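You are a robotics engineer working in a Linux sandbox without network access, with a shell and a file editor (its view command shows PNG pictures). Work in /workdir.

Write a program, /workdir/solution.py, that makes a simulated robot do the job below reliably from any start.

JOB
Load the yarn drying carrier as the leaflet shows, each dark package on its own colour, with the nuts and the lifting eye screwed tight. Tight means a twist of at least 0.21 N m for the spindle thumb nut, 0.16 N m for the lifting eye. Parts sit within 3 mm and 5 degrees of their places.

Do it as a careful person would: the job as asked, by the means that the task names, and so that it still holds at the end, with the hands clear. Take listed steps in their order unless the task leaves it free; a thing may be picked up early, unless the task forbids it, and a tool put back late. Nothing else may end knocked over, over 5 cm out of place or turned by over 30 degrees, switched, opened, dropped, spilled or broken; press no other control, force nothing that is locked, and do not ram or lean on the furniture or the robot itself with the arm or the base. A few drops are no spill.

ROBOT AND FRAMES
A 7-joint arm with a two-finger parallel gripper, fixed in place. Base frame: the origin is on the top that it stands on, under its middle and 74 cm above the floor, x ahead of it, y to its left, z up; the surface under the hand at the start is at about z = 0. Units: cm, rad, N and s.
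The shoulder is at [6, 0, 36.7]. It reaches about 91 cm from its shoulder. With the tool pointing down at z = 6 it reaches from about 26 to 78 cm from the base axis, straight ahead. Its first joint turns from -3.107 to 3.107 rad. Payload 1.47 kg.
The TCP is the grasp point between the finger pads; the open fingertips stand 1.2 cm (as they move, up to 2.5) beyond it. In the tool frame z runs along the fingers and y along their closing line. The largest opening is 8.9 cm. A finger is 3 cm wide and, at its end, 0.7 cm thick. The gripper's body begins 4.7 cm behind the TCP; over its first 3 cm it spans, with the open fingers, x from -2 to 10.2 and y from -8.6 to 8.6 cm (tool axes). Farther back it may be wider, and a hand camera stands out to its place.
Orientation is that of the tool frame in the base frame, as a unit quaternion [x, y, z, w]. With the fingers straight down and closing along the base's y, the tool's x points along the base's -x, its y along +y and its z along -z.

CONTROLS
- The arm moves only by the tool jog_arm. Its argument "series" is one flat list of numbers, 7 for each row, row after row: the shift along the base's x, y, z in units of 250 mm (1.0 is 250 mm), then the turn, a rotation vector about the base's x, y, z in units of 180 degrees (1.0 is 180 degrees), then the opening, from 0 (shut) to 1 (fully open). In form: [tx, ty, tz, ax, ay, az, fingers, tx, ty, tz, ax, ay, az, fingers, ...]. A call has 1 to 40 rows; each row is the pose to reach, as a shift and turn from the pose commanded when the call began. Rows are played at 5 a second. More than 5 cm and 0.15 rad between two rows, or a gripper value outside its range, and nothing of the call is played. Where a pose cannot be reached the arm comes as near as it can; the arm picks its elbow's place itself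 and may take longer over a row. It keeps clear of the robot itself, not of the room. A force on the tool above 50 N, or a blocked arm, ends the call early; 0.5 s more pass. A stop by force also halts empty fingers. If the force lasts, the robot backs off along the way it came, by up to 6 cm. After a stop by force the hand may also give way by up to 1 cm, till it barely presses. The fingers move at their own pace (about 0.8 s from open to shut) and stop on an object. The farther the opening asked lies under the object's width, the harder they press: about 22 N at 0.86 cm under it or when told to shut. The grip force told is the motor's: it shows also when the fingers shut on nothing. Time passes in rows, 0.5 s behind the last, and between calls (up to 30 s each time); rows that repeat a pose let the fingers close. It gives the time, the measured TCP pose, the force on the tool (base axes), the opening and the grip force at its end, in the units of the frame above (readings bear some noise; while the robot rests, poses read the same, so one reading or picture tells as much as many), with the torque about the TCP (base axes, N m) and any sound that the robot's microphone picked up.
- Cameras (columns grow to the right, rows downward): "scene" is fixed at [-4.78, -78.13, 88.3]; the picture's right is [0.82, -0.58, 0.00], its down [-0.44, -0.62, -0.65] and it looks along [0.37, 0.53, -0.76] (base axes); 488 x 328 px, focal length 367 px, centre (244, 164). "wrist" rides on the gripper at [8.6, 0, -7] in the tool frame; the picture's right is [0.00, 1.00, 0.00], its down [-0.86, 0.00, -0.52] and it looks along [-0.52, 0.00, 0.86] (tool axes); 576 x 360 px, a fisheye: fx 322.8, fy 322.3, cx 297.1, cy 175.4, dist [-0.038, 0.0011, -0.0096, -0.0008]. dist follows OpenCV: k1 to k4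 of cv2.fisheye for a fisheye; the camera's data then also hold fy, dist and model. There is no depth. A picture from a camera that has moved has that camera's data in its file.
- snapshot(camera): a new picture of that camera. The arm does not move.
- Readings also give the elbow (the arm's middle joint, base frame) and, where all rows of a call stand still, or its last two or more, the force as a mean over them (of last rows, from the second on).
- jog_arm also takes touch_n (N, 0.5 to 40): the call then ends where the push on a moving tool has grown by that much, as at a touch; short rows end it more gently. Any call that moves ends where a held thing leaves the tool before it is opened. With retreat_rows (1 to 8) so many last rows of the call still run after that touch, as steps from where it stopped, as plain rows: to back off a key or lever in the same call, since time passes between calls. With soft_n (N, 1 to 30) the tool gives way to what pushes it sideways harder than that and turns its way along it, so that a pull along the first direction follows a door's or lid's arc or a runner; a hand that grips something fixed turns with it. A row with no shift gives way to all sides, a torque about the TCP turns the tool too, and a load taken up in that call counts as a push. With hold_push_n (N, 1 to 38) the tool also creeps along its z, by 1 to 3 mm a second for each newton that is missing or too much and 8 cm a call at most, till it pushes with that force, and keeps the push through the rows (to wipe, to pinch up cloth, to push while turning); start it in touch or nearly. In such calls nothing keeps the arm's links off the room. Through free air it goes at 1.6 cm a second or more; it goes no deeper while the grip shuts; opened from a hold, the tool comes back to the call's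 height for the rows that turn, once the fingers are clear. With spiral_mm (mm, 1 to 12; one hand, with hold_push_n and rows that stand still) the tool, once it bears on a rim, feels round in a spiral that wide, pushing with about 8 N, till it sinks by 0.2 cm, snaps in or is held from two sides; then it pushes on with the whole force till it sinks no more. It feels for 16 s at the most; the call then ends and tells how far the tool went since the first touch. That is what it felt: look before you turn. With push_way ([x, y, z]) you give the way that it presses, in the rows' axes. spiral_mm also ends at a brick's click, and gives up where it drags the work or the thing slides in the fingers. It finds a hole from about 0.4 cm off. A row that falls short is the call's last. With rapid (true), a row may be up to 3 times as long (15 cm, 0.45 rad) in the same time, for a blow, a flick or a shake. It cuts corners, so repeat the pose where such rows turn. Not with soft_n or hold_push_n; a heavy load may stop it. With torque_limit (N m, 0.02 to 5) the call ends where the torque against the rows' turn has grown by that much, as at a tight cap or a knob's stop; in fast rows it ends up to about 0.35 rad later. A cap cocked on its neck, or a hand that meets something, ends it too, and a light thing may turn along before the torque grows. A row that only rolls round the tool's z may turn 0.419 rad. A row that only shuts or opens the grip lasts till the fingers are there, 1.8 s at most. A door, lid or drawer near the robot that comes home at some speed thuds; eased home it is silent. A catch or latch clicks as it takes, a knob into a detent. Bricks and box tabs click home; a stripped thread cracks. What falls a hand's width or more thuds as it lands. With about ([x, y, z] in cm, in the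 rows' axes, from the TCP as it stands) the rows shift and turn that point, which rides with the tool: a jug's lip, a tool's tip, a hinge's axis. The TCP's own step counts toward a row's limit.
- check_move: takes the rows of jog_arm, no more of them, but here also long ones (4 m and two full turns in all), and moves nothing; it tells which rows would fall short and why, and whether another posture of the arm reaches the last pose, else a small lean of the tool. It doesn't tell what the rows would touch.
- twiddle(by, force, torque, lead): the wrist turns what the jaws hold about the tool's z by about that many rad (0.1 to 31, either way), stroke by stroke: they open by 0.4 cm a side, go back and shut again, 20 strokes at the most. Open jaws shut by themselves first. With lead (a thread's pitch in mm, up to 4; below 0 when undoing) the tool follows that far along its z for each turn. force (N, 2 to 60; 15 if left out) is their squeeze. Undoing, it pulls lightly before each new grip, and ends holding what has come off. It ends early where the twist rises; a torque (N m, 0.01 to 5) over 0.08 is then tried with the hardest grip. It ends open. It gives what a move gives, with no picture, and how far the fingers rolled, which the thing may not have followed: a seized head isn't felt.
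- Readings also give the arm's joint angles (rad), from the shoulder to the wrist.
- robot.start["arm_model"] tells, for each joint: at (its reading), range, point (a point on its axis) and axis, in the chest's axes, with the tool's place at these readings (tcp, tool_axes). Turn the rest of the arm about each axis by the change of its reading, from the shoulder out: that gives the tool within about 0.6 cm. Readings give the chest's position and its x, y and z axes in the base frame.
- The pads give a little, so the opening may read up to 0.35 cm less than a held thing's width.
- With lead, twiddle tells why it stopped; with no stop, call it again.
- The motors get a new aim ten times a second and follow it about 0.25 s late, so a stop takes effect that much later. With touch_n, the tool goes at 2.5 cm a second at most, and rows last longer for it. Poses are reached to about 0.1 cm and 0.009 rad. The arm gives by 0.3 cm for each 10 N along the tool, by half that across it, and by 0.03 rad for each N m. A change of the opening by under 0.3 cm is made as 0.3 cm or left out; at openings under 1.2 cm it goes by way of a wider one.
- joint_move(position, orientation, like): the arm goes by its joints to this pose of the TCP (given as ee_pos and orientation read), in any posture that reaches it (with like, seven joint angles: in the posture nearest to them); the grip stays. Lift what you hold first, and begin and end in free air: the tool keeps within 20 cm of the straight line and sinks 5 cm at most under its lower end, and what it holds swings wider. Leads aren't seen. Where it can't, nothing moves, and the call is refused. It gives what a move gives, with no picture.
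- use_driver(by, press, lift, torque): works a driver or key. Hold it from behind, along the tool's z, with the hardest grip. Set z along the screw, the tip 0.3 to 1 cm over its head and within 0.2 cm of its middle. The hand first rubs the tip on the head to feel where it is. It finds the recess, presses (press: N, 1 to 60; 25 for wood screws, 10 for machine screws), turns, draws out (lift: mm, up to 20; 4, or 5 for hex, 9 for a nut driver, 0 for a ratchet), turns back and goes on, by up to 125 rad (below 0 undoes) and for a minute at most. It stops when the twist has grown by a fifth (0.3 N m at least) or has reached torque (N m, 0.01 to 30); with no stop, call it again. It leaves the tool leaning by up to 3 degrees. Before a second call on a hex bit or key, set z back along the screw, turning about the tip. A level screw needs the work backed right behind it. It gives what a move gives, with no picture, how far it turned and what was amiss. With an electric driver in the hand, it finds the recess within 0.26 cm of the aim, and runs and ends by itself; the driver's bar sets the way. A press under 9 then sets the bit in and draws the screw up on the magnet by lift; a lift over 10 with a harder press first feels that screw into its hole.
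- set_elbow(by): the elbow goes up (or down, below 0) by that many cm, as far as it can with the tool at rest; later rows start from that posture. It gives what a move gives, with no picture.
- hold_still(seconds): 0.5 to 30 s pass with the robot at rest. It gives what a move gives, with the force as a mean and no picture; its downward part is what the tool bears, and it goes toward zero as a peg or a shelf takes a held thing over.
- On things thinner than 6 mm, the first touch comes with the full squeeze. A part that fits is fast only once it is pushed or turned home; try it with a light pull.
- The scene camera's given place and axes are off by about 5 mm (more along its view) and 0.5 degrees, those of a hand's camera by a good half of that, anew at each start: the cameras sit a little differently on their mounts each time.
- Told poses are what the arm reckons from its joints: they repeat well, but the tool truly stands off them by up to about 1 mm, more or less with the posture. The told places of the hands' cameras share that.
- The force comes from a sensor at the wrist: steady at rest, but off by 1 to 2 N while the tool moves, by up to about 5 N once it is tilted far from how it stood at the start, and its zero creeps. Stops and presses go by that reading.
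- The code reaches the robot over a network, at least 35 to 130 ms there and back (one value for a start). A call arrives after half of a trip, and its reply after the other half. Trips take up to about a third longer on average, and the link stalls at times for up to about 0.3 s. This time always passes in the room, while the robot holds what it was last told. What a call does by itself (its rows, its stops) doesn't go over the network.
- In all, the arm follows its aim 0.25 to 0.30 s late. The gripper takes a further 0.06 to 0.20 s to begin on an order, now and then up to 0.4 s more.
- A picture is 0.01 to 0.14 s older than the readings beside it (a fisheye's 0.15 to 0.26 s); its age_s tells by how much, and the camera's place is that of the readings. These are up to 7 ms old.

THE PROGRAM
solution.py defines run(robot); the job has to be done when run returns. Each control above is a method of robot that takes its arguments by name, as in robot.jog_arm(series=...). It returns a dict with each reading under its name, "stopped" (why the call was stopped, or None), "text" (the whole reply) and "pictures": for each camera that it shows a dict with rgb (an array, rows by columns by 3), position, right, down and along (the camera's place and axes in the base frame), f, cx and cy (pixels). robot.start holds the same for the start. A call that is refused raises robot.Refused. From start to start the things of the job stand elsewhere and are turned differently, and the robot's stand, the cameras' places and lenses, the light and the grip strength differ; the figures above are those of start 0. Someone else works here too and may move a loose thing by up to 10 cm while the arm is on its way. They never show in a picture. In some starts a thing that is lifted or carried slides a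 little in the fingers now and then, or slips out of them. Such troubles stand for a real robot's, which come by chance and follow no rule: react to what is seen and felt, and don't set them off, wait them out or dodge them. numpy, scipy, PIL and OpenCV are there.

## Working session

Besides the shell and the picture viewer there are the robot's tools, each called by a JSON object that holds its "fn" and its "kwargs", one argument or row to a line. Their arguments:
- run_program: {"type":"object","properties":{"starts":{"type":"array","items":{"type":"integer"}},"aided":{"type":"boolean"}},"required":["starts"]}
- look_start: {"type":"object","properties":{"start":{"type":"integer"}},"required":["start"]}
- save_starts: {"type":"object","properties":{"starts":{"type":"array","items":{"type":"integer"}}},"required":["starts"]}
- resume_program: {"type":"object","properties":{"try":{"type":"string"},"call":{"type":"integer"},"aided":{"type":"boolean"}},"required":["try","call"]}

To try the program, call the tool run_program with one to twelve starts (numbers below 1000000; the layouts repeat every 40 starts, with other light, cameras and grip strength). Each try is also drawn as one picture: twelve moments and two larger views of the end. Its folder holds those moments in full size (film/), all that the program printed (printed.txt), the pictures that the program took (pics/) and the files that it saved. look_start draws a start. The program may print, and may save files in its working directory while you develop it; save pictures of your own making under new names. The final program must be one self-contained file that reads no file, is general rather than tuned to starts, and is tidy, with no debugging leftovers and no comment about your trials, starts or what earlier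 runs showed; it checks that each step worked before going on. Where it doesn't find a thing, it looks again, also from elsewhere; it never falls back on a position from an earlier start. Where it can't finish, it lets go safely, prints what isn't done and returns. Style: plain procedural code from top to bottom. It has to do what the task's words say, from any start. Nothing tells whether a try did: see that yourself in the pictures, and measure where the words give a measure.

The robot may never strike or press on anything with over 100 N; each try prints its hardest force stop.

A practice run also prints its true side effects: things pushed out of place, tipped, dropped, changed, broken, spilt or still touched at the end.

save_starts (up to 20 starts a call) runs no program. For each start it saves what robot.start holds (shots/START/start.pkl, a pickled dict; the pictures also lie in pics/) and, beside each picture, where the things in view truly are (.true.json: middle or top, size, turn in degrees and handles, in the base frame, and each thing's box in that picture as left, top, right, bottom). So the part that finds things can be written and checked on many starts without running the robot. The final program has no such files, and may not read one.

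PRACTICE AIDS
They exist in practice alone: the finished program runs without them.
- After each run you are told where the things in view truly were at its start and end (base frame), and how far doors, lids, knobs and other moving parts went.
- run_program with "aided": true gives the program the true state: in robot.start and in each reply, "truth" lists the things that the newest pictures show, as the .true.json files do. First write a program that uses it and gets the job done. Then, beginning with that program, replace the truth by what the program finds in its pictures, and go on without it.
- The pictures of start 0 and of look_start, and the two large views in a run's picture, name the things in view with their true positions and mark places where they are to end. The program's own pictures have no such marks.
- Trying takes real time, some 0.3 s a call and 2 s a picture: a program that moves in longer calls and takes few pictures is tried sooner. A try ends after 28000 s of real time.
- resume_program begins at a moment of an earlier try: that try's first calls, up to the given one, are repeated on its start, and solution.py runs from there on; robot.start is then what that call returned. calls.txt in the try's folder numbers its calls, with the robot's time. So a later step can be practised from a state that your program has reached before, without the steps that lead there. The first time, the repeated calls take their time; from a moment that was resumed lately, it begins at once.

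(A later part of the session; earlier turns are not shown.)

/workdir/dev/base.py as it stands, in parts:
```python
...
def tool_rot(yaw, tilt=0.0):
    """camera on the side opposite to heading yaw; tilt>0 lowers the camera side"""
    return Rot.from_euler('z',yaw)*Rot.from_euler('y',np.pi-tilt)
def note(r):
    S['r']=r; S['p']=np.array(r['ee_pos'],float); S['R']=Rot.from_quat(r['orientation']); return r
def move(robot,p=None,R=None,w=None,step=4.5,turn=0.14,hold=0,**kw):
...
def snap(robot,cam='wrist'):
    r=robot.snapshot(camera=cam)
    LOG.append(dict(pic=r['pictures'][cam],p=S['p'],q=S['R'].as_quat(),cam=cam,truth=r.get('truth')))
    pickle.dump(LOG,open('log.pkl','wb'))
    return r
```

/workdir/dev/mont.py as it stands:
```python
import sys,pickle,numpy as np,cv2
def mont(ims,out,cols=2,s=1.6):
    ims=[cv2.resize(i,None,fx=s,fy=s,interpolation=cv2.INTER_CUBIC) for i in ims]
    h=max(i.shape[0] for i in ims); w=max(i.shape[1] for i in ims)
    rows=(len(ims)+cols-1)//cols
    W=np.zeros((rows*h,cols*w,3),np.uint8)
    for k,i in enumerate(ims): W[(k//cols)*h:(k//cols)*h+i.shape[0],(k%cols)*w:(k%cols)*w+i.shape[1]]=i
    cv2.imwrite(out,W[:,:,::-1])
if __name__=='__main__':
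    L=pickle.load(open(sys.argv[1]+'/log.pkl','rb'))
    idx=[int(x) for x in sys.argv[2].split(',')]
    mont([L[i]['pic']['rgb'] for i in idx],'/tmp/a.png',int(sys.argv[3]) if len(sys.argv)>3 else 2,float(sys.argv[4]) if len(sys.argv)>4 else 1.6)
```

View /tmp/a.png

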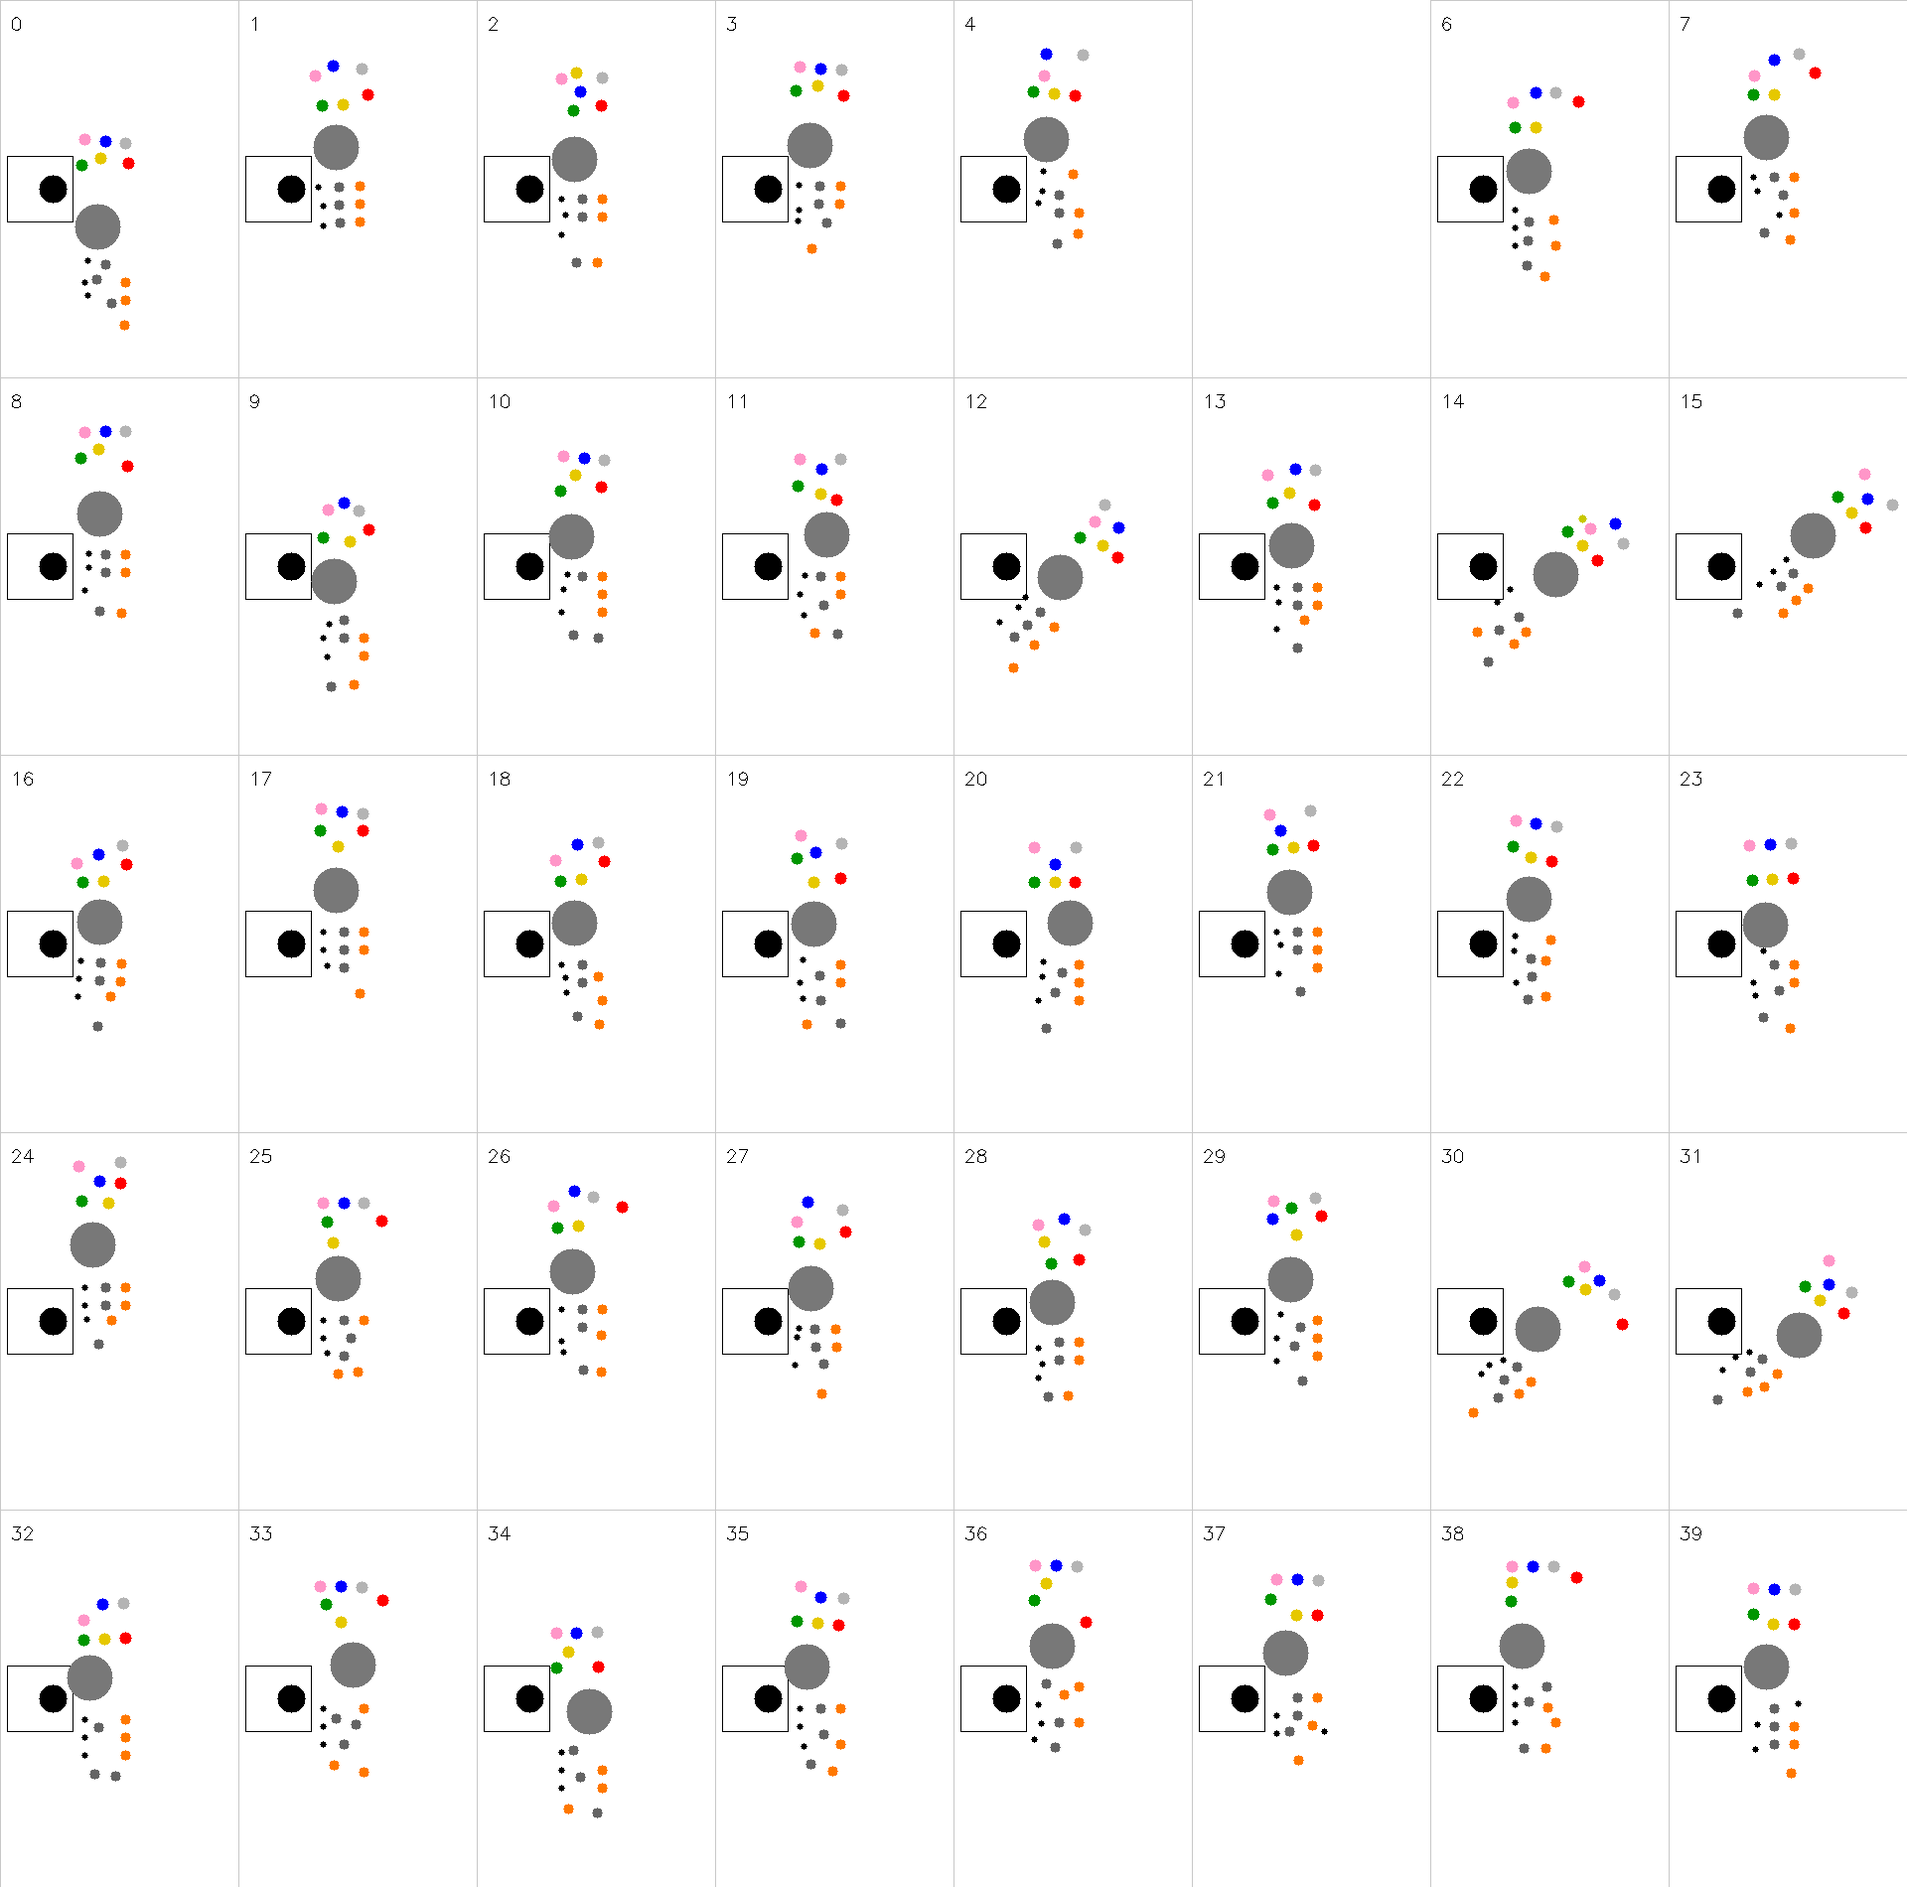

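```bash
cd /workdir; cat > dev/kin.py <<'E'
import pickle,numpy as np
from scipy.spatial.transform import Rotation as Rot
def zero_model(m):
    P=np.array(m['point'],float);A=np.array(m['axis'],float);A/=np.linalg.norm(A,axis=1)[:,None]
    tcp=np.array(m['tcp']);T=np.array(m['tool_axes']).T
    for i in range(6,-1,-1):
        R=Rot.from_rotvec(-A[i]*m['at'][i]).as_matrix()
        P[i+1:]=(P[i+1:]-P[i])@R.T+P[i];A[i+1:]=A[i+1:]@R.T;tcp=R@(tcp-P[i])+P[i];T=R@T
    return P,A,tcp,T
if __name__=='__main__':
    for i in (0,1,24):
        s=pickle.load(open(f'shots/{i}/start.pkl','rb'))
        P,A,tcp,T=zero_model(s['arm_model']);print(P.round(2),A.round(3),tcp.round(2),T.round(3),sep='\n')
    import os
    for i in range(40):
        if i==5: continue
        s=pickle.load(open(f'shots/{i}/start.pkl','rb'))
        w=s['pictures']['wrist']; R=Rot.from_quat(s['orientation']).as_matrix()
        print(i,s['joint angles'],s['chest position'],(R.T@(w['position']-s['ee_pos'])).round(2),(R.T@w['along']).round(3),w['f'],w['cx'],w['cy'],w['rgb'].shape, w['dist'], s['pictures']['scene']['f']) if i<12 else None
E
python3 dev/kin.py
```

```text
[[ 6.000e+00  0.000e+00  0.000e+00]
 [ 6.000e+00  0.000e+00  0.000e+00]
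 [ 6.000e+00 -0.000e+00  2.930e+01]
 [ 1.126e+01  0.000e+00  2.930e+01]
 [ 3.510e+00 -0.000e+00  6.354e+01]
 [ 3.510e+00 -0.000e+00  6.354e+01]
 [-4.100e+00 -1.000e-02  7.325e+01]]
[[ 0.  0.  1.]
 [-0.  1.  0.]
 [ 0.  0.  1.]
 [-0.  1.  0.]
 [-0. -0.  1.]
 [-0.  1.  0.]
 [ 0.  0.  1.]]
[-4.11 -0.   88.23]
[[-1.  0.  0.]
 [-0. -1.  0.]
 [ 0.  0.  1.]]
[[ 6.000e+00  0.000e+00  0.000e+00]
 [ 6.000e+00  0.000e+00  0.000e+00]
 [ 6.000e+00 -1.000e-02  2.930e+01]
 [ 1.124e+01 -0.000e+00  2.930e+01]
 [ 3.500e+00 -1.000e-02  6.356e+01]
 [ 3.500e+00 -1.000e-02  6.356e+01]
 [-4.100e+00 -0.000e+00  7.325e+01]]
[[ 0.  0.  1.]
 [ 0.  1.  0.]
 [ 0. -0.  1.]
 [-0.  1.  0.]
 [ 0. -0.  1.]
 [ 0.  1.  0.]
 [-0.  0.  1.]]
[-4.1   0.   88.23]
[[-1. -0. -0.]
 [ 0. -1.  0.]
 [-0.  0.  1.]]
[[ 6.    0.    0.  ]
 [ 6.    0.    0.  ]
 [ 5.99  0.   29.31]
 [11.25 -0.   29.31]
 [ 3.5  -0.   63.56]
 [ 3.5  -0.   63.56]
 [-4.1   0.   73.26]]
[[ 0.  0.  1.]
 [ 0.  1.  0.]
 [-0.  0.  1.]
 [ 0.  1.  0.]
 [-0. -0.  1.]
 [ 0.  1.  0.]
 [ 0. -0.  1.]]
[-4.1   0.   88.24]
[[-1. -0.  0.]
 [ 0. -1. -0.]
 [ 0. -0.  1.]]
0 [1.379, -0.735, -1.131, 2.142, -0.663, 1.41, -2.644] [0.0, -0.01, 36.7] [ 8.5   0.04 -6.97] [-0.518  0.001  0.855] 322.8 297.1 175.4 (360, 576, 3) [-0.038   0.0011 -0.0096 -0.0008] 366.9
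1 [1.51, -0.859, -1.176, 2.234, -0.787, 1.396, -2.459] [-0.0, 0.01, 36.71] [ 8.64 -0.11 -7.  ] [-0.517 -0.     0.856] 322.8 297.1 175.4 (360, 576, 3) [-0.038   0.0011 -0.0096 -0.0008] 333.5
2 [-0.36, 0.072, -0.068, 2.075, 0.005, 0.997, 2.71] [-0.0, 0.01, 36.71] [ 8.72 -0.06 -7.  ] [-0.516  0.002  0.856] 322.8 297.1 175.4 (360, 576, 3) [-0.038   0.0011 -0.0096 -0.0008] 366.2
3 [1.093, -0.157, 0.106, 2.365, 0.021, 0.932, -1.957] [-0.01, -0.01, 36.7] [ 8.54 -0.07 -6.99] [-0.517  0.     0.856] 322.8 297.1 175.4 (360, 576, 3) [-0.038   0.0011 -0.0096 -0.0008] 336.1
4 [1.473, 1.045, -1.915, 2.244, 0.956, 1.485, 2.304] [0.01, 0.01, 36.69] [ 8.69 -0.03 -6.98] [-0.518 -0.001  0.855] 322.8 297.1 175.4 (360, 576, 3) [-0.038   0.0011 -0.0096 -0.0008] 378.7
6 [0.73, -0.208, 0.101, 2.393, 0.024, 0.955, -2.33] [-0.0, 0.01, 36.7] [ 8.69  0.05 -6.98] [-0.518 -0.002  0.855] 322.8 297.1 175.4 (360, 576, 3) [-0.038   0.0011 -0.0096 -0.0008] 387.6
7 [1.365, -0.082, 0.108, 2.061, 0.01, 1.164, -1.674] [-0.01, -0.0, 36.7] [ 8.73 -0.04 -6.99] [-0.518  0.001  0.855] 322.8 297.1 175.4 (360, 576, 3) [-0.038   0.0011 -0.0096 -0.0008] 438.4
8 [0.553, 0.038, 0.113, 1.927, -0.005, 1.178, -2.473] [0.01, 0.0, 36.68] [ 8.71  0.03 -6.99] [-0.518 -0.     0.856] 322.8 297.1 175.4 (360, 576, 3) [-0.038   0.0011 -0.0096 -0.0008] 340.5
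9 [-0.908, -0.447, 0.269, 2.463, 0.127, 1.117, 2.419] [-0.01, -0.01, 36.69] [ 8.65 -0.07 -6.98] [-0.517 -0.003  0.856] 322.8 297.1 175.4 (360, 576, 3) [-0.038   0.0011 -0.0096 -0.0008] 450.6
10 [-0.335, 0.084, -0.086, 2.091, 0.009, 0.969, 2.716] [-0.0, -0.0, 36.71] [ 8.6   0.06 -7.02] [-0.517  0.001  0.856] 322.8 297.1 175.4 (360, 576, 3) [-0.038   0.0011 -0.0096 -0.0008] 350.7
11 [1.342, -0.567, -1.218, 2.318, -0.599, 1.119, -2.669] [-0.01, 0.0, 36.72] [ 8.56 -0.02 -6.96] [-0.519  0.002  0.855] 322.8 297.1 175.4 (360, 576, 3) [-0.038   0.0011 -0.0096 -0.0008] 386.2
```

```bash
cd /workdir; cat > dev/cam.py <<'E'
import numpy as np,cv2,pickle
def axes(c): return np.array([c['right'],c['down'],c['along']],float)
def project(c,P):
    v=(np.asarray(P,float)-c['position'])@axes(c).T
    if c.get('model')=='fisheye':
        r=np.hypot(v[...,0],v[...,1])+1e-12; t=np.arctan2(r,v[...,2]); k=c['dist']; t2=t*t
        s=t*(1+t2*(k[0]+t2*(k[1]+t2*(k[2]+t2*k[3]))))/r
        return np.stack([c['cx']+c['f']*s*v[...,0],c['cy']+c['fy']*s*v[...,1]],-1)
    return np.stack([c['cx']+c['f']*v[...,0]/v[...,2],c['cy']+c['f']*v[...,1]/v[...,2]],-1)
def rays(c,uv):
    uv=np.asarray(uv,float)
    x=(uv[...,0]-c['cx'])/c['f']; y=(uv[...,1]-c['cy'])/c.get('fy',c['f'])
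    if c.get('model')=='fisheye':
        d=np.hypot(x,y)+1e-12; t=d.copy(); k=c['dist']
        for _ in range(12):
            t2=t*t; t=d/(1+t2*(k[0]+t2*(k[1]+t2*(k[2]+t2*k[3]))))
        v=np.stack([x*np.sin(t)/d,y*np.sin(t)/d,np.cos(t)],-1)
    else:
        v=np.stack([x,y,np.ones_like(x)],-1); v/=np.linalg.norm(v,axis=-1,keepdims=True)
    return v@axes(c)
def onz(c,uv,z):
    d=rays(c,uv); return c['position']+d*((z-c['position'][2])/d[...,2])[...,None]
def tri(obs):
    A=np.zeros((3,3));b=np.zeros(3)
    for c,uv in obs:
        d=rays(c,uv);M=np.eye(3)-np.outer(d,d);A+=M;b+=M@c['position']
    p=np.linalg.solve(A,b); return p,[np.round(project(c,p)-uv,1) for c,uv in obs]
def ortho(c,centre,z,half,res):
    g=np.arange(-half,half,res)
    X,Y=np.meshgrid(centre[0]+g,centre[1]-g)
    uv=project(c,np.stack([X,Y,np.full_like(X,z)],-1)).astype(np.float32)
    return cv2.remap(c['rgb'],uv[...,0],uv[...,1],cv2.INTER_CUBIC)
E
python3 - <<'E'
import sys; sys.path.insert(0,'/workdir/dev')
from cam import *
L=[l['pic'] for l in pickle.load(open('/workdir/runs/004_start0/log.pkl','rb'))]
S=pickle.load(open('/workdir/shots/0/start.pkl','rb'))['pictures']['scene']
m=lambda x,y,col,row:(np.array([x-922*col,y-576*row])+.5)/1.6-.5
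s=lambda x,y:(np.array([x,y])+.5)/3-.5
print('stand corner -y top',tri([(L[2],m(1048,115,1,0)),(L[4],m(1452,668,1,1)),(S,s(490,522))]))
print('stand corner -y bottom',tri([(L[2],m(1072,125,1,0)),(L[4],m(1456,684,1,1)),(S,s(494,544))]))
print('stand corner +y top',tri([(L[2],m(1565,95,1,0)),(L[4],m(1838,718,1,1))]))
print(onz(S,s(200,665),10),onz(S,s(490,522),10),onz(S,s(125,445),10))
print('red tip',tri([(L[2],m(977,374,1,0)),(L[4],m(1506,974,1,1)),(L[5],m(628,1553,0,2)),(L[1],m(45,93,0,0))]))
print('blue tip',tri([(L[4],m(1261,970,1,1)),(L[5],m(296,1548,0,2)),(L[6],m(1687,1518,1,2))]))
print('green tip',tri([(L[4],m(1383,758,1,1)),(L[5],m(463,1242,0,2)),(L[6],m(1806,1289,1,2))]))
print('red ring',tri([(L[2],m(1107,339,1,0)),(L[4],m(1460,917,1,1)),(L[5],m(564,1361,0,2)),(L[6],m(1700,1435,1,2))]))
print('stud tip',tri([(L[3],m(88,891,0,1)),(L[4],m(1386,873,1,1)),(L[5],m(469,1318,0,2)),(L[6],m(1655,1391,1,2))]))
print('eye centre',tri([(L[2],m(1298,167,1,0)),(L[3],m(527,672,0,1)),(L[4],m(1647,752,1,1))]))
print('leaflet bottom',onz(S,s(895,562),0),onz(S,s(676,335),0), onz(L[1],m(652,184,0,0),0),onz(L[1],m(92,193,0,0),0))
W=pickle.load(open('/workdir/shots/0/start.pkl','rb'))['pictures']['wrist']
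w=lambda x,y:(np.array([1728-x,1080-y]))/3-.5
print('leaflet top',tri([(S,s(1062,303)),(W,w(1618,252))]),tri([(S,s(780,98)),(W,w(495,142))]))
from mont import mont
mont([ortho(L[3],(28,3),1.4,13,.03),ortho(L[5],(26.8,-17.5),2.2,13,.03),ortho(L[6],(30,-42),1.5,13,.03),ortho(L[2],(30,14),6.3,13,.03)],'/tmp/a.png',2,1)
E
```

```text
stand corner -y top (array([ 13.43446449, -13.23792956,   9.30746334]), [array([-2.1,  2.3]), array([2.4, 0.9]), array([-1.1,  0.8])])
stand corner -y bottom (array([ 13.4491324 , -12.91517032,   6.02598724]), [array([-0.4,  1.6]), array([-0.6,  0.2]), array([-0.9, -0. ])])
stand corner +y top (array([13.39464476, 22.13580741,  9.43819982]), [array([ 0.2, -3.5]), array([-0.2,  2.4])])
[-12.85639865 -13.50822716  10.        ] [ 13.64634514 -13.72180284  10.        ] [-10.82448288  15.38563424  10.        ]
red tip (array([ 30.30740265, -11.8705231 ,  17.87330366]), [array([-2. ,  3.6]), array([2.7, 1.3]), array([-1.7, -4.6]), array([ 0.2, -7.3])])
blue tip (array([ 30.13135801, -23.14692682,  18.10849782]), [array([1.2, 2.9]), array([-3.5, -3.8]), array([ 1.7, -0.1])])
green tip (array([ 20.55891857, -17.41452003,  18.25916588]), [array([2.7, 0.3]), array([-5.3, -0.7]), array([0.1, 0.1])])
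red ring (array([ 30.24485639, -11.90819556,   1.69581458]), [array([-1. ,  1.2]), array([2.2, 1.1]), array([-1.5, -3.4]), array([-0.1,  0.1])])
stud tip (array([ 26.76657013, -17.56596982,   3.95355846]), [array([-0.5,  2.7]), array([1.5, 2. ]), array([-2.1, -5.1]), array([ 0.4, -0.2])])
eye centre (array([16.91915861,  4.47259942,  0.58259772]), [array([-0.4,  0.8]), array([ 0.6, -4.5]), array([0.1, 1.7])])
leaflet bottom [ 46.68278124 -33.54037739   0.        ] [47.52630568  7.51034676  0.        ] [4.87218102e+01 9.04940296e+00 3.55271368e-15] [ 47.49391822 -33.25409147   0.        ]
leaflet top (array([ 62.10883845, -33.58273407,  26.06045307]), [array([ 0.4, -0.7]), array([-0.1, -1.7])]) (array([62.48546737,  7.90657383, 26.30843208]), [array([ 0.3, -1.7]), array([-1.9, -4.8])])
```

View /tmp/a.png

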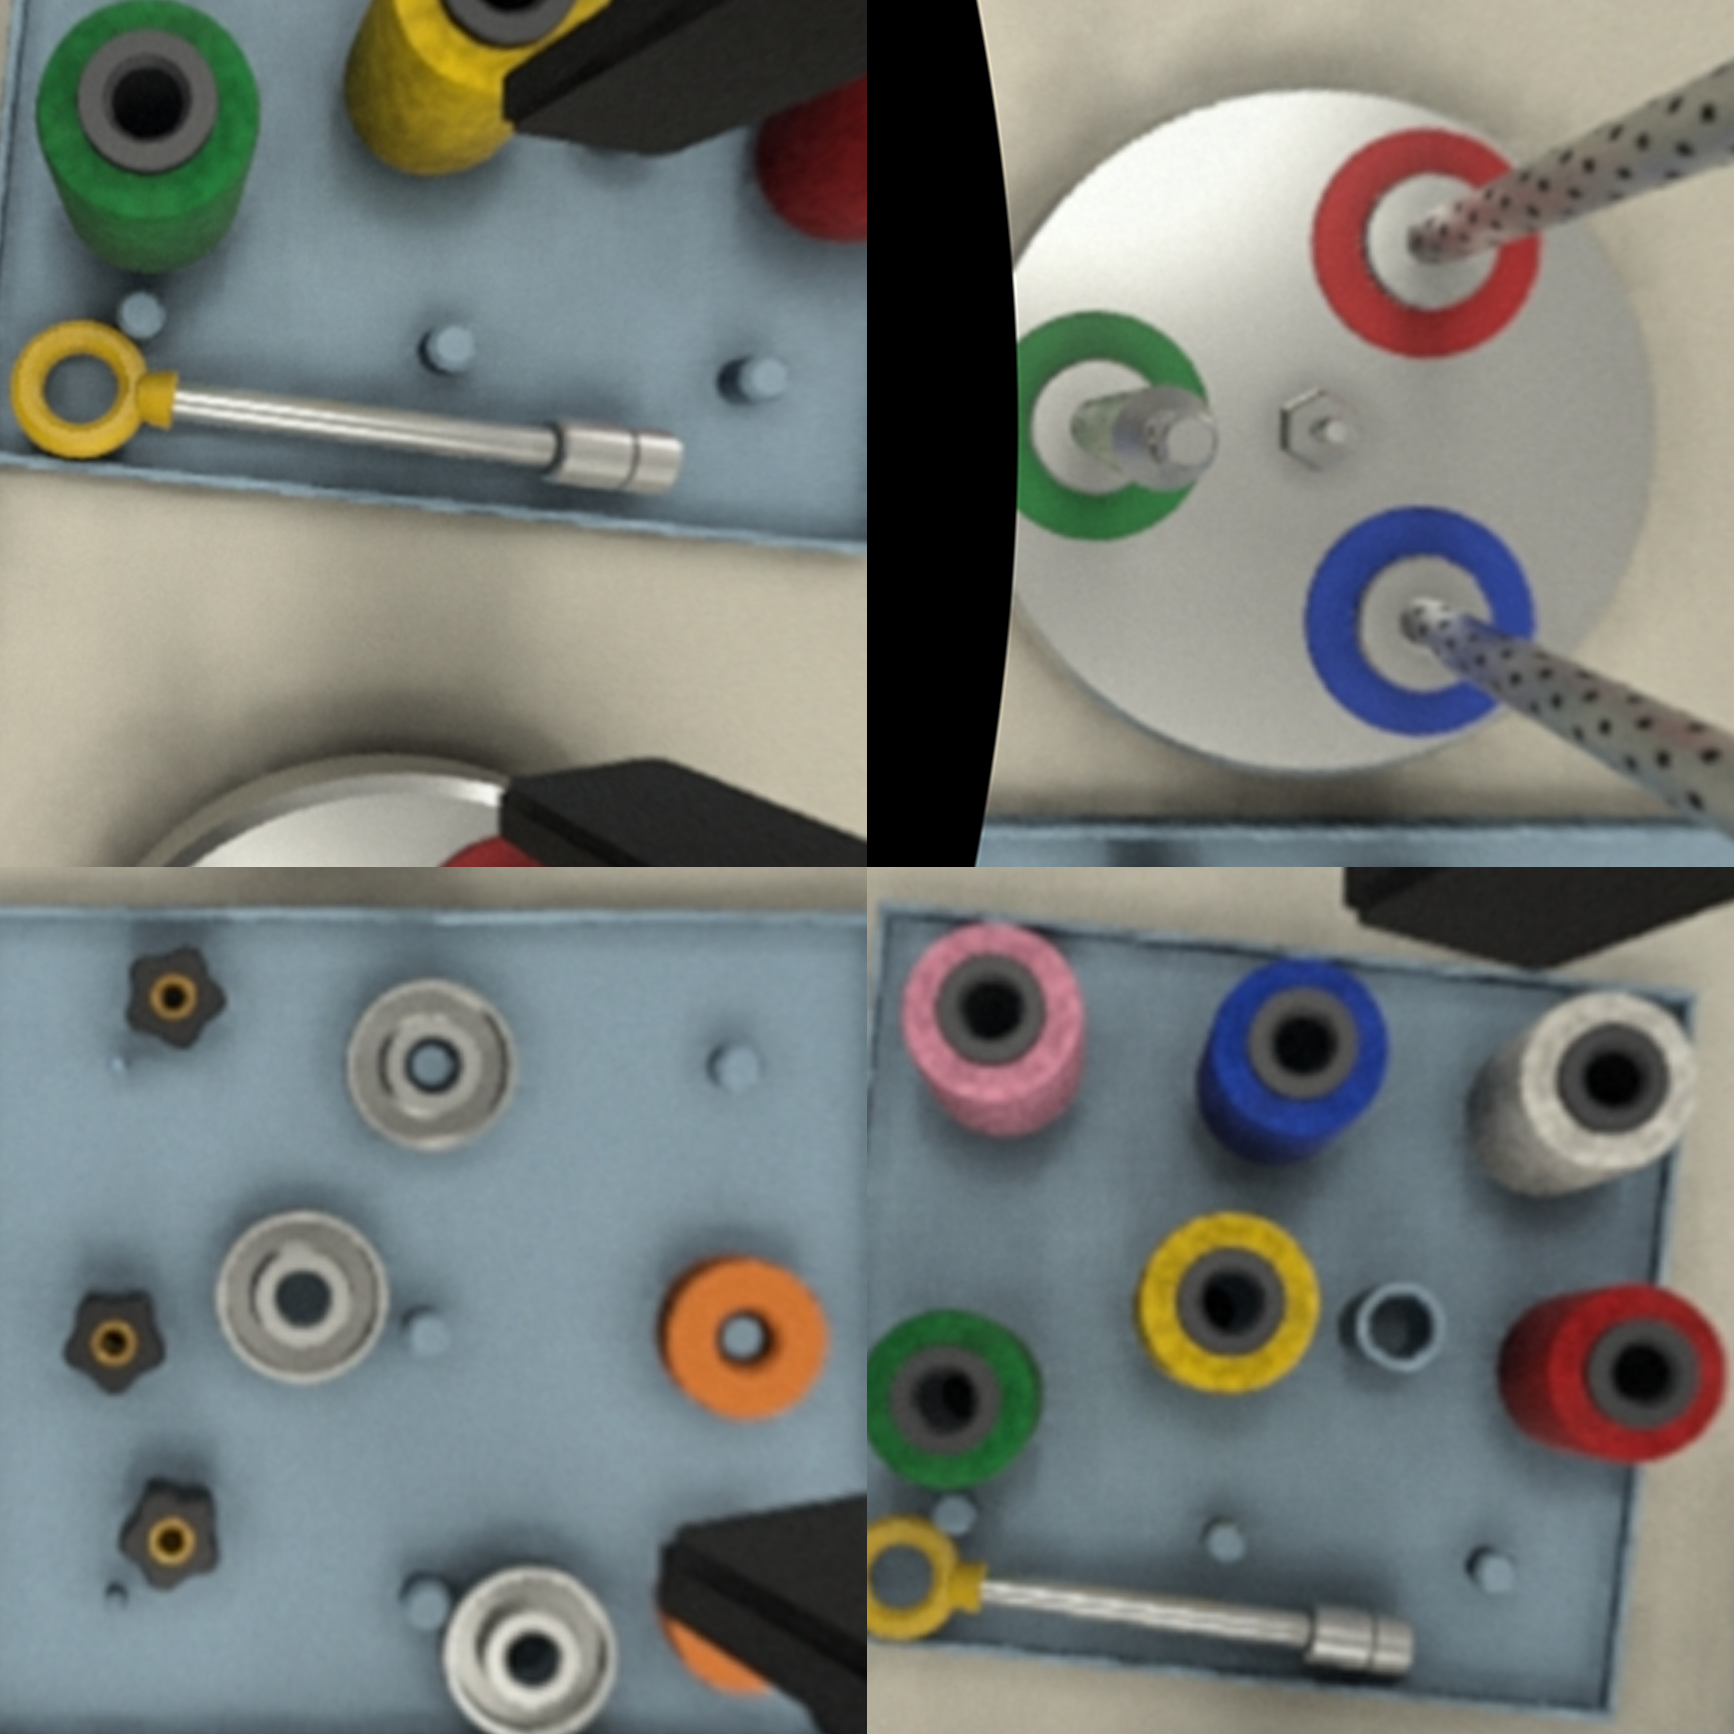

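```bash
cd /workdir; cat > dev/ik.py <<'E'
SHOULDER=np.array([6.0,0.0,36.7])
LIMITS=np.array([[-3.054,3.054],[-2.025,2.059],[-3.054,3.054],[-0.052,3.159],[-3.054,3.054],[-1.658,3.107],[-3.054,3.054]])
def rz(a):
    a=np.asarray(a,float);c,s=np.cos(a),np.sin(a);o,z=np.ones_like(a),np.zeros_like(a)
    return np.stack([c,-s,z,s,c,z,z,z,o],-1).reshape(a.shape+(3,3))
def ry(a):
    a=np.asarray(a,float);c,s=np.cos(a),np.sin(a);o,z=np.ones_like(a),np.zeros_like(a)
    return np.stack([c,z,s,z,o,z,-s,z,c],-1).reshape(a.shape+(3,3))
def frames(q):
    q=np.asarray(q,float);R=[rz(q[...,0])]
    for i in range(1,7): R.append(R[-1]@(ry if i%2 else rz)(q[...,i]))
    p3=SHOULDER+R[1]@[0,0,29.3];p4=p3+R[2]@[5.25,0,0];p5=p4+R[3]@[-7.75,0,34.25];p7=p5+R[5]@[-7.6,0,9.7]
    s=np.broadcast_to(SHOULDER,p3.shape)
    return R,[s,s,p3,p4,p5,p5,p7],p7+R[6]@[0,0,15.0],R[6]*[-1,-1,1]
def wrap(a): return (a+np.pi)%(2*np.pi)-np.pi
def postures(p,R,q7=None):
    q7=np.arange(-3.0,3.01,0.05) if q7 is None else np.atleast_1d(q7)
    R6=(R*[-1,-1,1])@rz(-q7)
    W=p-15.0*R[:,2]-R6@[-7.6,0,9.7]-SHOULDER
    d=np.linalg.norm(W,axis=1);a=np.hypot(5.25,29.3);b=np.hypot(7.75,34.25)
    c=(d*d-a*a-b*b)/(2*a*b);ok=np.abs(c)<1
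    q4=np.arccos(np.clip(c,-1,1))+np.arctan2(5.25,29.3)+np.arctan2(7.75,34.25)
    w4=np.array([-7.75,0,34.25])+np.einsum('nji,j->ni',ry(q4),[5.25,0,29.3])
    w6=np.einsum('nji,nj->ni',R6,W)
    h=np.hypot(w6[:,0],w6[:,2]);ok&=np.abs(w4[:,2])<h
    out=[]
    for s in (1,-1):
        q6=-np.arctan2(w6[:,0],w6[:,2])+s*np.arccos(np.clip(w4[:,2]/h,-1,1))
        w5=np.einsum('nij,nj->ni',ry(q6),w6)
        q5=np.arctan2(w4[:,1],w4[:,0])-np.arctan2(w5[:,1],w5[:,0])
        R3=R6@ry(-q6)@rz(-q5)@ry(-q4)
        for t in (1,-1):
            q2=t*np.arccos(np.clip(R3[:,2,2],-1,1))
            q1=np.arctan2(t*R3[:,1,2],t*R3[:,0,2]);q3=np.arctan2(t*R3[:,2,1],-t*R3[:,2,0])
            out.append(np.stack([q1,q2,q3,q4,wrap(q5),wrap(q6),q7],1)[ok])
    q=np.concatenate(out)
    return q[((q>LIMITS[:,0])&(q<LIMITS[:,1])).all(1)]
E
cat > /tmp/t.py <<'E'
import numpy as np,pickle
from scipy.spatial.transform import Rotation as Rot
exec(open('/workdir/dev/ik.py').read())
np.set_printoptions(precision=2,suppress=True,linewidth=150)
s=pickle.load(open('/workdir/shots/0/start.pkl','rb'))
R=Rot.from_quat(s['orientation']).as_matrix();p=np.array(s['ee_pos'])
print(frames(s['joint angles'])[2],p)
Q=postures(p,R,s['joint angles'][6]);print(Q,s['joint angles'],frames(Q)[2])
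R=np.diag([1.,-1,-1])
for p in ([18.5,0.7,2.5],[20.5,0,2.5],[20.5,0,18]):
    Q=postures(np.array(p),R,np.arange(-3,3,.3)); Q=Q[np.abs(Q[:,2])<1.7]; print(p); print(np.c_[Q,frames(Q)[1][3],frames(Q)[1][4]])
E
python3 /tmp/t.py
```

```text
[46.74 -2.52 35.75] [46.71 -2.49 35.79]
[[-1.76  0.74  2.01  2.14 -0.66  1.41 -2.64]
 [ 1.38 -0.74 -1.13  2.14 -0.66  1.41 -2.64]] [1.379, -0.735, -1.131, 2.142, -0.663, 1.41, -2.644] [[46.71 -2.49 35.79]
 [46.71 -2.49 35.79]]
[18.5, 0.7, 2.5]
[[  0.27   0.37  -0.07   2.87   2.91   0.11  -2.7   21.1    3.89  62.06  25.37   3.95  27.2 ]
 [  0.47   0.37  -0.14   2.89   2.73   0.13  -2.4   20.16   6.38  62.09  24.1    5.83  27.2 ]
 [  0.72   0.38  -0.27   2.93   2.56   0.18  -2.1   18.57   9.22  62.06  22.34   7.26  27.2 ]
 [  1.05   0.41  -0.46   2.97   2.4    0.27  -1.8   15.93  12.63  61.76  20.23   8.1   27.2 ]
 [  1.45   0.49  -0.7    3.02   2.27   0.41  -1.5   11.42  16.88  60.61  17.96   8.28  27.2 ]
 [  1.87   0.69  -0.88   3.08   2.2    0.65  -1.2    3.74  21.41  57.25  15.75   7.78  27.2 ]
 [  2.24   0.98  -0.9    3.14   2.24   0.98  -0.9   -7.03  23.1   50.22  13.78   6.65  27.2 ]
 [ -1.9    0.79   0.91   3.1   -2.2    0.77   1.2    2.51 -23.17  55.06  15.75  -6.38  27.2 ]
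 [ -1.5    0.55   0.78   3.05  -2.24   0.49   1.5   11.05 -18.18  59.72  17.96  -6.88  27.2 ]
 [ -1.08   0.43   0.55   2.99  -2.35   0.31   1.8   16.05 -13.07  61.48  20.23  -6.7   27.2 ]
 [ -0.72   0.38   0.33   2.94  -2.5    0.21   2.1   18.83  -9.03  62.    22.34  -5.86  27.2 ]
 [ -0.45   0.37   0.18   2.91  -2.67   0.15   2.4   20.4   -5.82  62.09  24.1   -4.43  27.2 ]
 [ -0.23   0.37   0.09   2.88  -2.85   0.11   2.7   21.26  -3.11  62.07  25.37  -2.55  27.2 ]
 [ -1.15   1.43   0.93   3.08   0.94  -1.4   -1.2   21.85 -25.18  37.66  15.75   7.78  27.2 ]
 [ -0.9    1.06   0.9    3.14   0.9   -1.06  -0.9   26.15 -18.71  48.1   13.78   6.65  27.2 ]
 [  1.17   1.29  -0.93   3.1   -0.94  -1.26   1.2   21.25  25.03  41.89  15.75  -6.38  27.2 ]
 [  1.42   1.67  -0.91   3.05  -0.9   -1.62   1.5   14.32  27.89  30.47  17.96  -6.88  27.2 ]]
[20.5, 0, 2.5]
[[  0.06   0.39  -0.01   2.8    3.05   0.05  -3.    21.99   0.92  61.79  28.02   1.07  27.2 ]
 [  0.2    0.39  -0.05   2.81   2.86   0.06  -2.7   21.65   2.94  61.85  27.37   3.25  27.2 ]
 [  0.37   0.38  -0.11   2.84   2.67   0.09  -2.4   20.92   5.18  61.93  26.1    5.13  27.2 ]
 [  0.6    0.38  -0.23   2.88   2.48   0.14  -2.1   19.61   7.89  61.97  24.34   6.56  27.2 ]
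 [  0.94   0.41  -0.45   2.93   2.31   0.23  -1.8   17.29  11.51  61.72  22.23   7.4   27.2 ]
 [  1.38   0.51  -0.74   2.99   2.17   0.41  -1.5   12.88  16.69  60.37  19.96   7.58  27.2 ]
 [  1.83   0.77  -0.95   3.05   2.11   0.72  -1.2    4.41  23.02  55.51  17.75   7.08  27.2 ]
 [  2.21   1.17  -0.94   3.11   2.19   1.15  -0.9   -7.5   25.14  45.18  15.78   5.95  27.2 ]
 [ -2.21   1.17   0.94   3.11  -2.19   1.15   0.9   -7.5  -25.14  45.18  15.78  -5.95  27.2 ]
 [ -1.83   0.77   0.95   3.05  -2.11   0.72   1.2    4.41 -23.02  55.51  17.75  -7.08  27.2 ]
 [ -1.38   0.51   0.74   2.99  -2.17   0.41   1.5   12.88 -16.69  60.37  19.96  -7.58  27.2 ]
 [ -0.94   0.41   0.45   2.93  -2.31   0.23   1.8   17.29 -11.51  61.72  22.23  -7.4   27.2 ]
 [ -0.6    0.38   0.23   2.88  -2.48   0.14   2.1   19.61  -7.89  61.97  24.34  -6.56  27.2 ]
 [ -0.37   0.38   0.11   2.84  -2.67   0.09   2.4   20.92  -5.18  61.93  26.1   -5.13  27.2 ]
 [ -0.2    0.39   0.05   2.81  -2.86   0.06   2.7   21.65  -2.94  61.85  27.37  -3.25  27.2 ]
 [ -1.37   1.7    0.99   2.99   0.98  -1.62  -1.5   16.   -27.2   29.92  19.96   7.58  27.2 ]
 [ -1.12   1.26   1.01   3.05   1.03  -1.21  -1.2   22.63 -23.85  43.09  17.75   7.08  27.2 ]
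 [ -0.87   0.88   0.93   3.11   0.95  -0.86  -0.9   25.12 -15.97  52.99  15.78   5.95  27.2 ]
 [  0.87   0.88  -0.93   3.11  -0.95  -0.86   0.9   25.12  15.97  52.99  15.78  -5.95  27.2 ]
 [  1.12   1.26  -1.01   3.05  -1.03  -1.21   1.2   22.63  23.85  43.09  17.75  -7.08  27.2 ]
 [  1.37   1.7   -0.99   2.99  -0.98  -1.62   1.5   16.    27.2   29.92  19.96  -7.58  27.2 ]]
[20.5, 0, 18]
[[  0.23  -0.32  -0.18   2.84   3.05  -0.62  -3.     2.05  -1.88  66.14  28.02   1.07  42.7 ]
 [  0.67  -0.38  -0.5    2.85   2.84  -0.64  -2.7    2.45  -6.02  65.63  27.37   3.25  42.7 ]
 [  1.01  -0.49  -0.72   2.88   2.64  -0.7   -2.4    3.41 -10.59  64.4   26.1    5.13  42.7 ]
 [  1.27  -0.66  -0.88   2.92   2.43  -0.82  -2.1    5.33 -15.93  61.84  24.34   6.56  42.7 ]
 [  1.51  -0.93  -1.01   2.98   2.22  -1.03  -1.8    9.01 -22.11  56.4   22.23   7.4   42.7 ]
 [  1.74  -1.38  -1.14   3.04   2.01  -1.43  -1.5   15.41 -27.2   44.28  19.96   7.58  42.7 ]
 [ -1.74  -1.38   1.14   3.04  -2.01  -1.43   1.5   15.41  27.2   44.28  19.96  -7.58  42.7 ]
 [ -1.51  -0.93   1.01   2.98  -2.22  -1.03   1.8    9.01  22.11  56.4   22.23  -7.4   42.7 ]
 [ -1.27  -0.66   0.88   2.92  -2.43  -0.82   2.1    5.33  15.93  61.84  24.34  -6.56  42.7 ]
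 [ -1.01  -0.49   0.72   2.88  -2.64  -0.7    2.4    3.41  10.59  64.4   26.1   -5.13  42.7 ]
 [ -0.67  -0.38   0.5    2.85  -2.84  -0.64   2.7    2.45   6.02  65.63  27.37  -3.25  42.7 ]]
```

```bash
cd /workdir; cat >> dev/base.py <<'E'
def check(robot,poses):
    rows=[]
    for p,R in poses: rows+=list((np.array(p)-S['p'])/25)+list((R*S['R'].inv()).as_rotvec()/np.pi)+[S['w']/8.9]
    t=time.time(); r=robot.check_move(series=[float(x) for x in rows]); print('CHECK',[np.round(p,1).tolist() for p,R in poses],{k:v for k,v in r.items() if k not in('truth','pictures','text')},r['text'],'%.2f'%(time.time()-t)); return r
def jmove(robot,p,R,q=None):
    t=time.time()
    try:
        kw={} if q is None else dict(like=[float(x) for x in q])
        r=note(robot.joint_move(position=[float(x) for x in p],orientation=[float(x) for x in R.as_quat()],**kw))
        print('JM',np.round(p,1),None if q is None else np.round(q,2),'->',r['ee_pos'],r['joint angles'],r['stopped'],r['t'],'%.2f'%(time.time()-t), [k for k in r if k not in robot.start]); return r
    except robot.Refused as e:
        print('JM refused',np.round(p,1),None if q is None else np.round(q,2),e,'%.2f'%(time.time()-t))
def near(p,R,q):
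    Q=postures(np.array(p,float),R.as_matrix()); return Q[np.argmin(np.abs(Q-q).sum(1))]
E
cat > dev/e1.py <<'E'
def run(robot):
    note(robot.start); S['w']=8.9
    out=tool_rot(np.pi)
    jmove(robot,[38,0,34],out,near([38,0,34],out,[0,0,0,2,0,1,0]))
    for x in (34,30,28,26,24,22,20,18):
        check(robot,[([x,-6,34],out),([x,-6,2.5],out)])
    move(robot,[26,-6,34],out)
    move(robot,[22,-6,34],out)
    move(robot,[20,-6,34],out)
    move(robot,[20,-6,24],out)
    move(robot,[20,-6,14],out)
    move(robot,[20,-6,6],out,w=4)
    snap(robot,'scene')
    move(robot,[22,-6,30],out)
    for q7,q5 in ((2.5,-2.7),(-2.5,2.7),(1.8,-2.3)):
        jmove(robot,[22,-6,26],out,near([22,-6,26],out,[0,0,0,2.8,q5,-0.5,q7]))
        for x in (22,20,18,17,16):
            check(robot,[([x,-6,26],out),([x,-6,2.5],out)])
        move(robot,[20,-6,20],out)
        move(robot,[20,-6,13],out)
        move(robot,[20,-6,6],out)
        snap(robot,'scene')
        move(robot,[22,-6,26],out)
    print(robot.set_elbow(by=5)['text'])
    print(robot.hold_still(seconds=0.5)['text'])
E
cat dev/base.py dev/ik.py dev/e1.py > solution.py
```

```text
(no output)
```

{"fn": "run_program", "kwargs": {
  "starts": [24]
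}}

```text
start 24: the program ran to its end; ended at 26 s after 52 calls; force stops 0; side effects: none; picture: runs/005_start24/film.png
truly, at the start (base frame, cm): drying carrier middle [24.3, 34.9, 9.2], turned -94.0 degrees; red yarn package middle [37.1, 62.9, 3.4], turned -131.0 degrees; pink yarn package middle [17.9, 70.9, 3.4], turned -85.0 degrees; package spacer middle [39.5, 15.2, 1.1], turned -90.0 degrees; top plate middle [30.0, 15.2, 1.1], turned -90.0 degrees; green yarn package middle [19.5, 54.9, 3.4], turned -85.0 degrees; yellow yarn package middle [31.8, 53.9, 3.5], turned -172.0 degrees; package spacer middle [39.5, 7.0, 1.1], turned -90.0 degrees; top plate middle [30.0, 7.0, 1.1], turned -90.0 degrees; blue yarn package middle [27.6, 63.9, 3.4], turned 98.0 degrees; white yarn package middle [36.9, 72.7, 3.4], turned -85.0 degrees; package spacer middle [33.1, 0.2, 1.1], turned 175.0 degrees; top plate middle [27.0, -10.8, 0.6], turned -66.0 degrees; spindle thumb nut middle [20.5, 15.2, 1.4], turned -90.0 degrees; spindle thumb nut middle [20.5, 7.0, 1.4], turned -90.0 degrees; spindle thumb nut middle [21.4, 0.8, 1.4], turned 120.0 degrees
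truly, at the end (base frame, cm): drying carrier middle [24.3, 34.9, 9.2], turned -94.0 degrees; red yarn package middle [37.1, 62.9, 3.4], turned -131.0 degrees; pink yarn package middle [17.9, 70.9, 3.4], turned -85.0 degrees; package spacer middle [39.5, 15.2, 1.1], turned -90.0 degrees; top plate middle [30.0, 15.2, 1.1], turned -90.0 degrees; green yarn package middle [19.5, 54.9, 3.4], turned -85.0 degrees; yellow yarn package middle [31.8, 53.9, 3.5], turned -172.0 degrees; package spacer middle [39.5, 7.0, 1.1], turned -90.0 degrees; top plate middle [30.0, 7.0, 1.1], turned -90.0 degrees; blue yarn package middle [27.6, 63.9, 3.4], turned 98.0 degrees; white yarn package middle [36.9, 72.7, 3.4], turned -85.0 degrees; package spacer middle [33.1, 0.2, 1.1], turned 175.0 degrees; top plate middle [27.0, -10.8, 0.6], turned -66.0 degrees; spindle thumb nut middle [20.5, 15.2, 1.4], turned -90.0 degrees; spindle thumb nut middle [20.5, 7.0, 1.4], turned -90.0 degrees; spindle thumb nut middle [21.4, 0.8, 1.4], turned 120.0 degrees
, -6, 26], [17.0, -6.0, 2.5]] {'stopped': None, 'would fall short': "row 1, 2 (row 1: the arm would meet the robot's body; short by 0.8 cm and 0.0 rad; no clear posture reaches the last pose from here; it does with the tool turned by [0.0, 0.262, 0.0] rad about the base axes)"} would fall short: row 1, 2 (row 1: the arm would meet the robot's body; short by 0.8 cm and 0.0 rad; no clear posture reaches the last pose from here; it does with the tool turned by [0.0, 0.262, 0.0] rad about the base axes) 0.42
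CHECK [[16, -6, 26], [16.0, -6.0, 2.5]] {'stopped': None, 'would fall short': "row 1, 2 (row 1: the arm would meet the robot's body; short by 1.9 cm and 0.0 rad; no clear posture reaches the last pose from here; it does with the tool turned by [0.0, 0.262, 0.0] rad about the base axes)"} would fall short: row 1, 2 (row 1: the arm would meet the robot's body; short by 1.9 cm and 0.0 rad; no clear posture reaches the last pose from here; it does with the tool turned by [0.0, 0.262, 0.0] rad about the base axes) 0.48
move [20. -6. 20.] -> [19.96, -6.02, 19.96] rot err 0.003 w 3.96 0.1 F [-0.5, 0.5, -0.2] T [-0.08, -0.07, 0.0] q [0.351, -1.775, -0.976, 3.152, -0.976, 1.772, 0.358] None t 21.0
move [20. -6. 13.] -> [20.13, -6.08, 18.22] rot err 0.003 w 3.96 0.1 F [0.2, -0.5, -0.4] T [0.04, 0.02, 0.0] q [0.429, -2.021, -1.206, 3.161, -1.199, 2.012, 0.45] None t 21.8
move [20. -6.  6.] -> [20.2, -6.12, 17.87] rot err 0.004 w 3.96 0.1 F [-0.1, -0.2, 0.0] T [0.02, -0.01, 0.0] q [0.419, -2.012, -1.23, 3.166, -1.223, 2.005, 0.442] None t 22.6
move [22. -6. 26.] -> [21.96, -5.96, 25.97] rot err 0.006 w 3.96 0.1 F [0.1, 0.0, -0.4] T [0.0, 0.01, -0.01] q [0.7, -1.705, -0.789, 2.946, -0.815, 1.843, 0.555] None t 23.6
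t: 24.7
ee_pos: [21.95, -5.99, 25.96]
orientation: [1.0, 0.001, -0.003, -0.001]
wrist_force: [-0.1, -0.1, 0.2]
wrist_torque: [0.01, -0.03, 0.0]
width: 3.96
gripper_force: 0.2
joint angles: [0.513, -1.545, -0.719, 2.972, -0.719, 1.677, 0.4]
elbow: [-17.69, -17.3, 41.4]
chest position: [0.01, 0.01, 36.7]
chest axes: [[1.0, 0.0, 0.0], [0.0, 1.0, 0.0], [0.0, 0.0, 1.0]]
t: 25.8
ee_pos: [21.96, -6.0, 25.97]
orientation: [1.0, 0.0, -0.003, -0.002]
wrist_force: [-0.1, -0.1, 0.0]
mean force: [-0.22, -0.13, 0.14]
wrist_torque: [0.02, -0.02, 0.0]
width: 3.96
gripper_force: 0.0
joint angles: [0.513, -1.546, -0.719, 2.972, -0.719, 1.677, 0.4]
elbow: [-17.79, -17.31, 41.41]
chest position: [0.01, 0.01, 36.7]
chest axes: [[1.0, 0.0, 0.0], [0.0, 1.0, 0.0], [0.0, 0.0, 1.0]]
```

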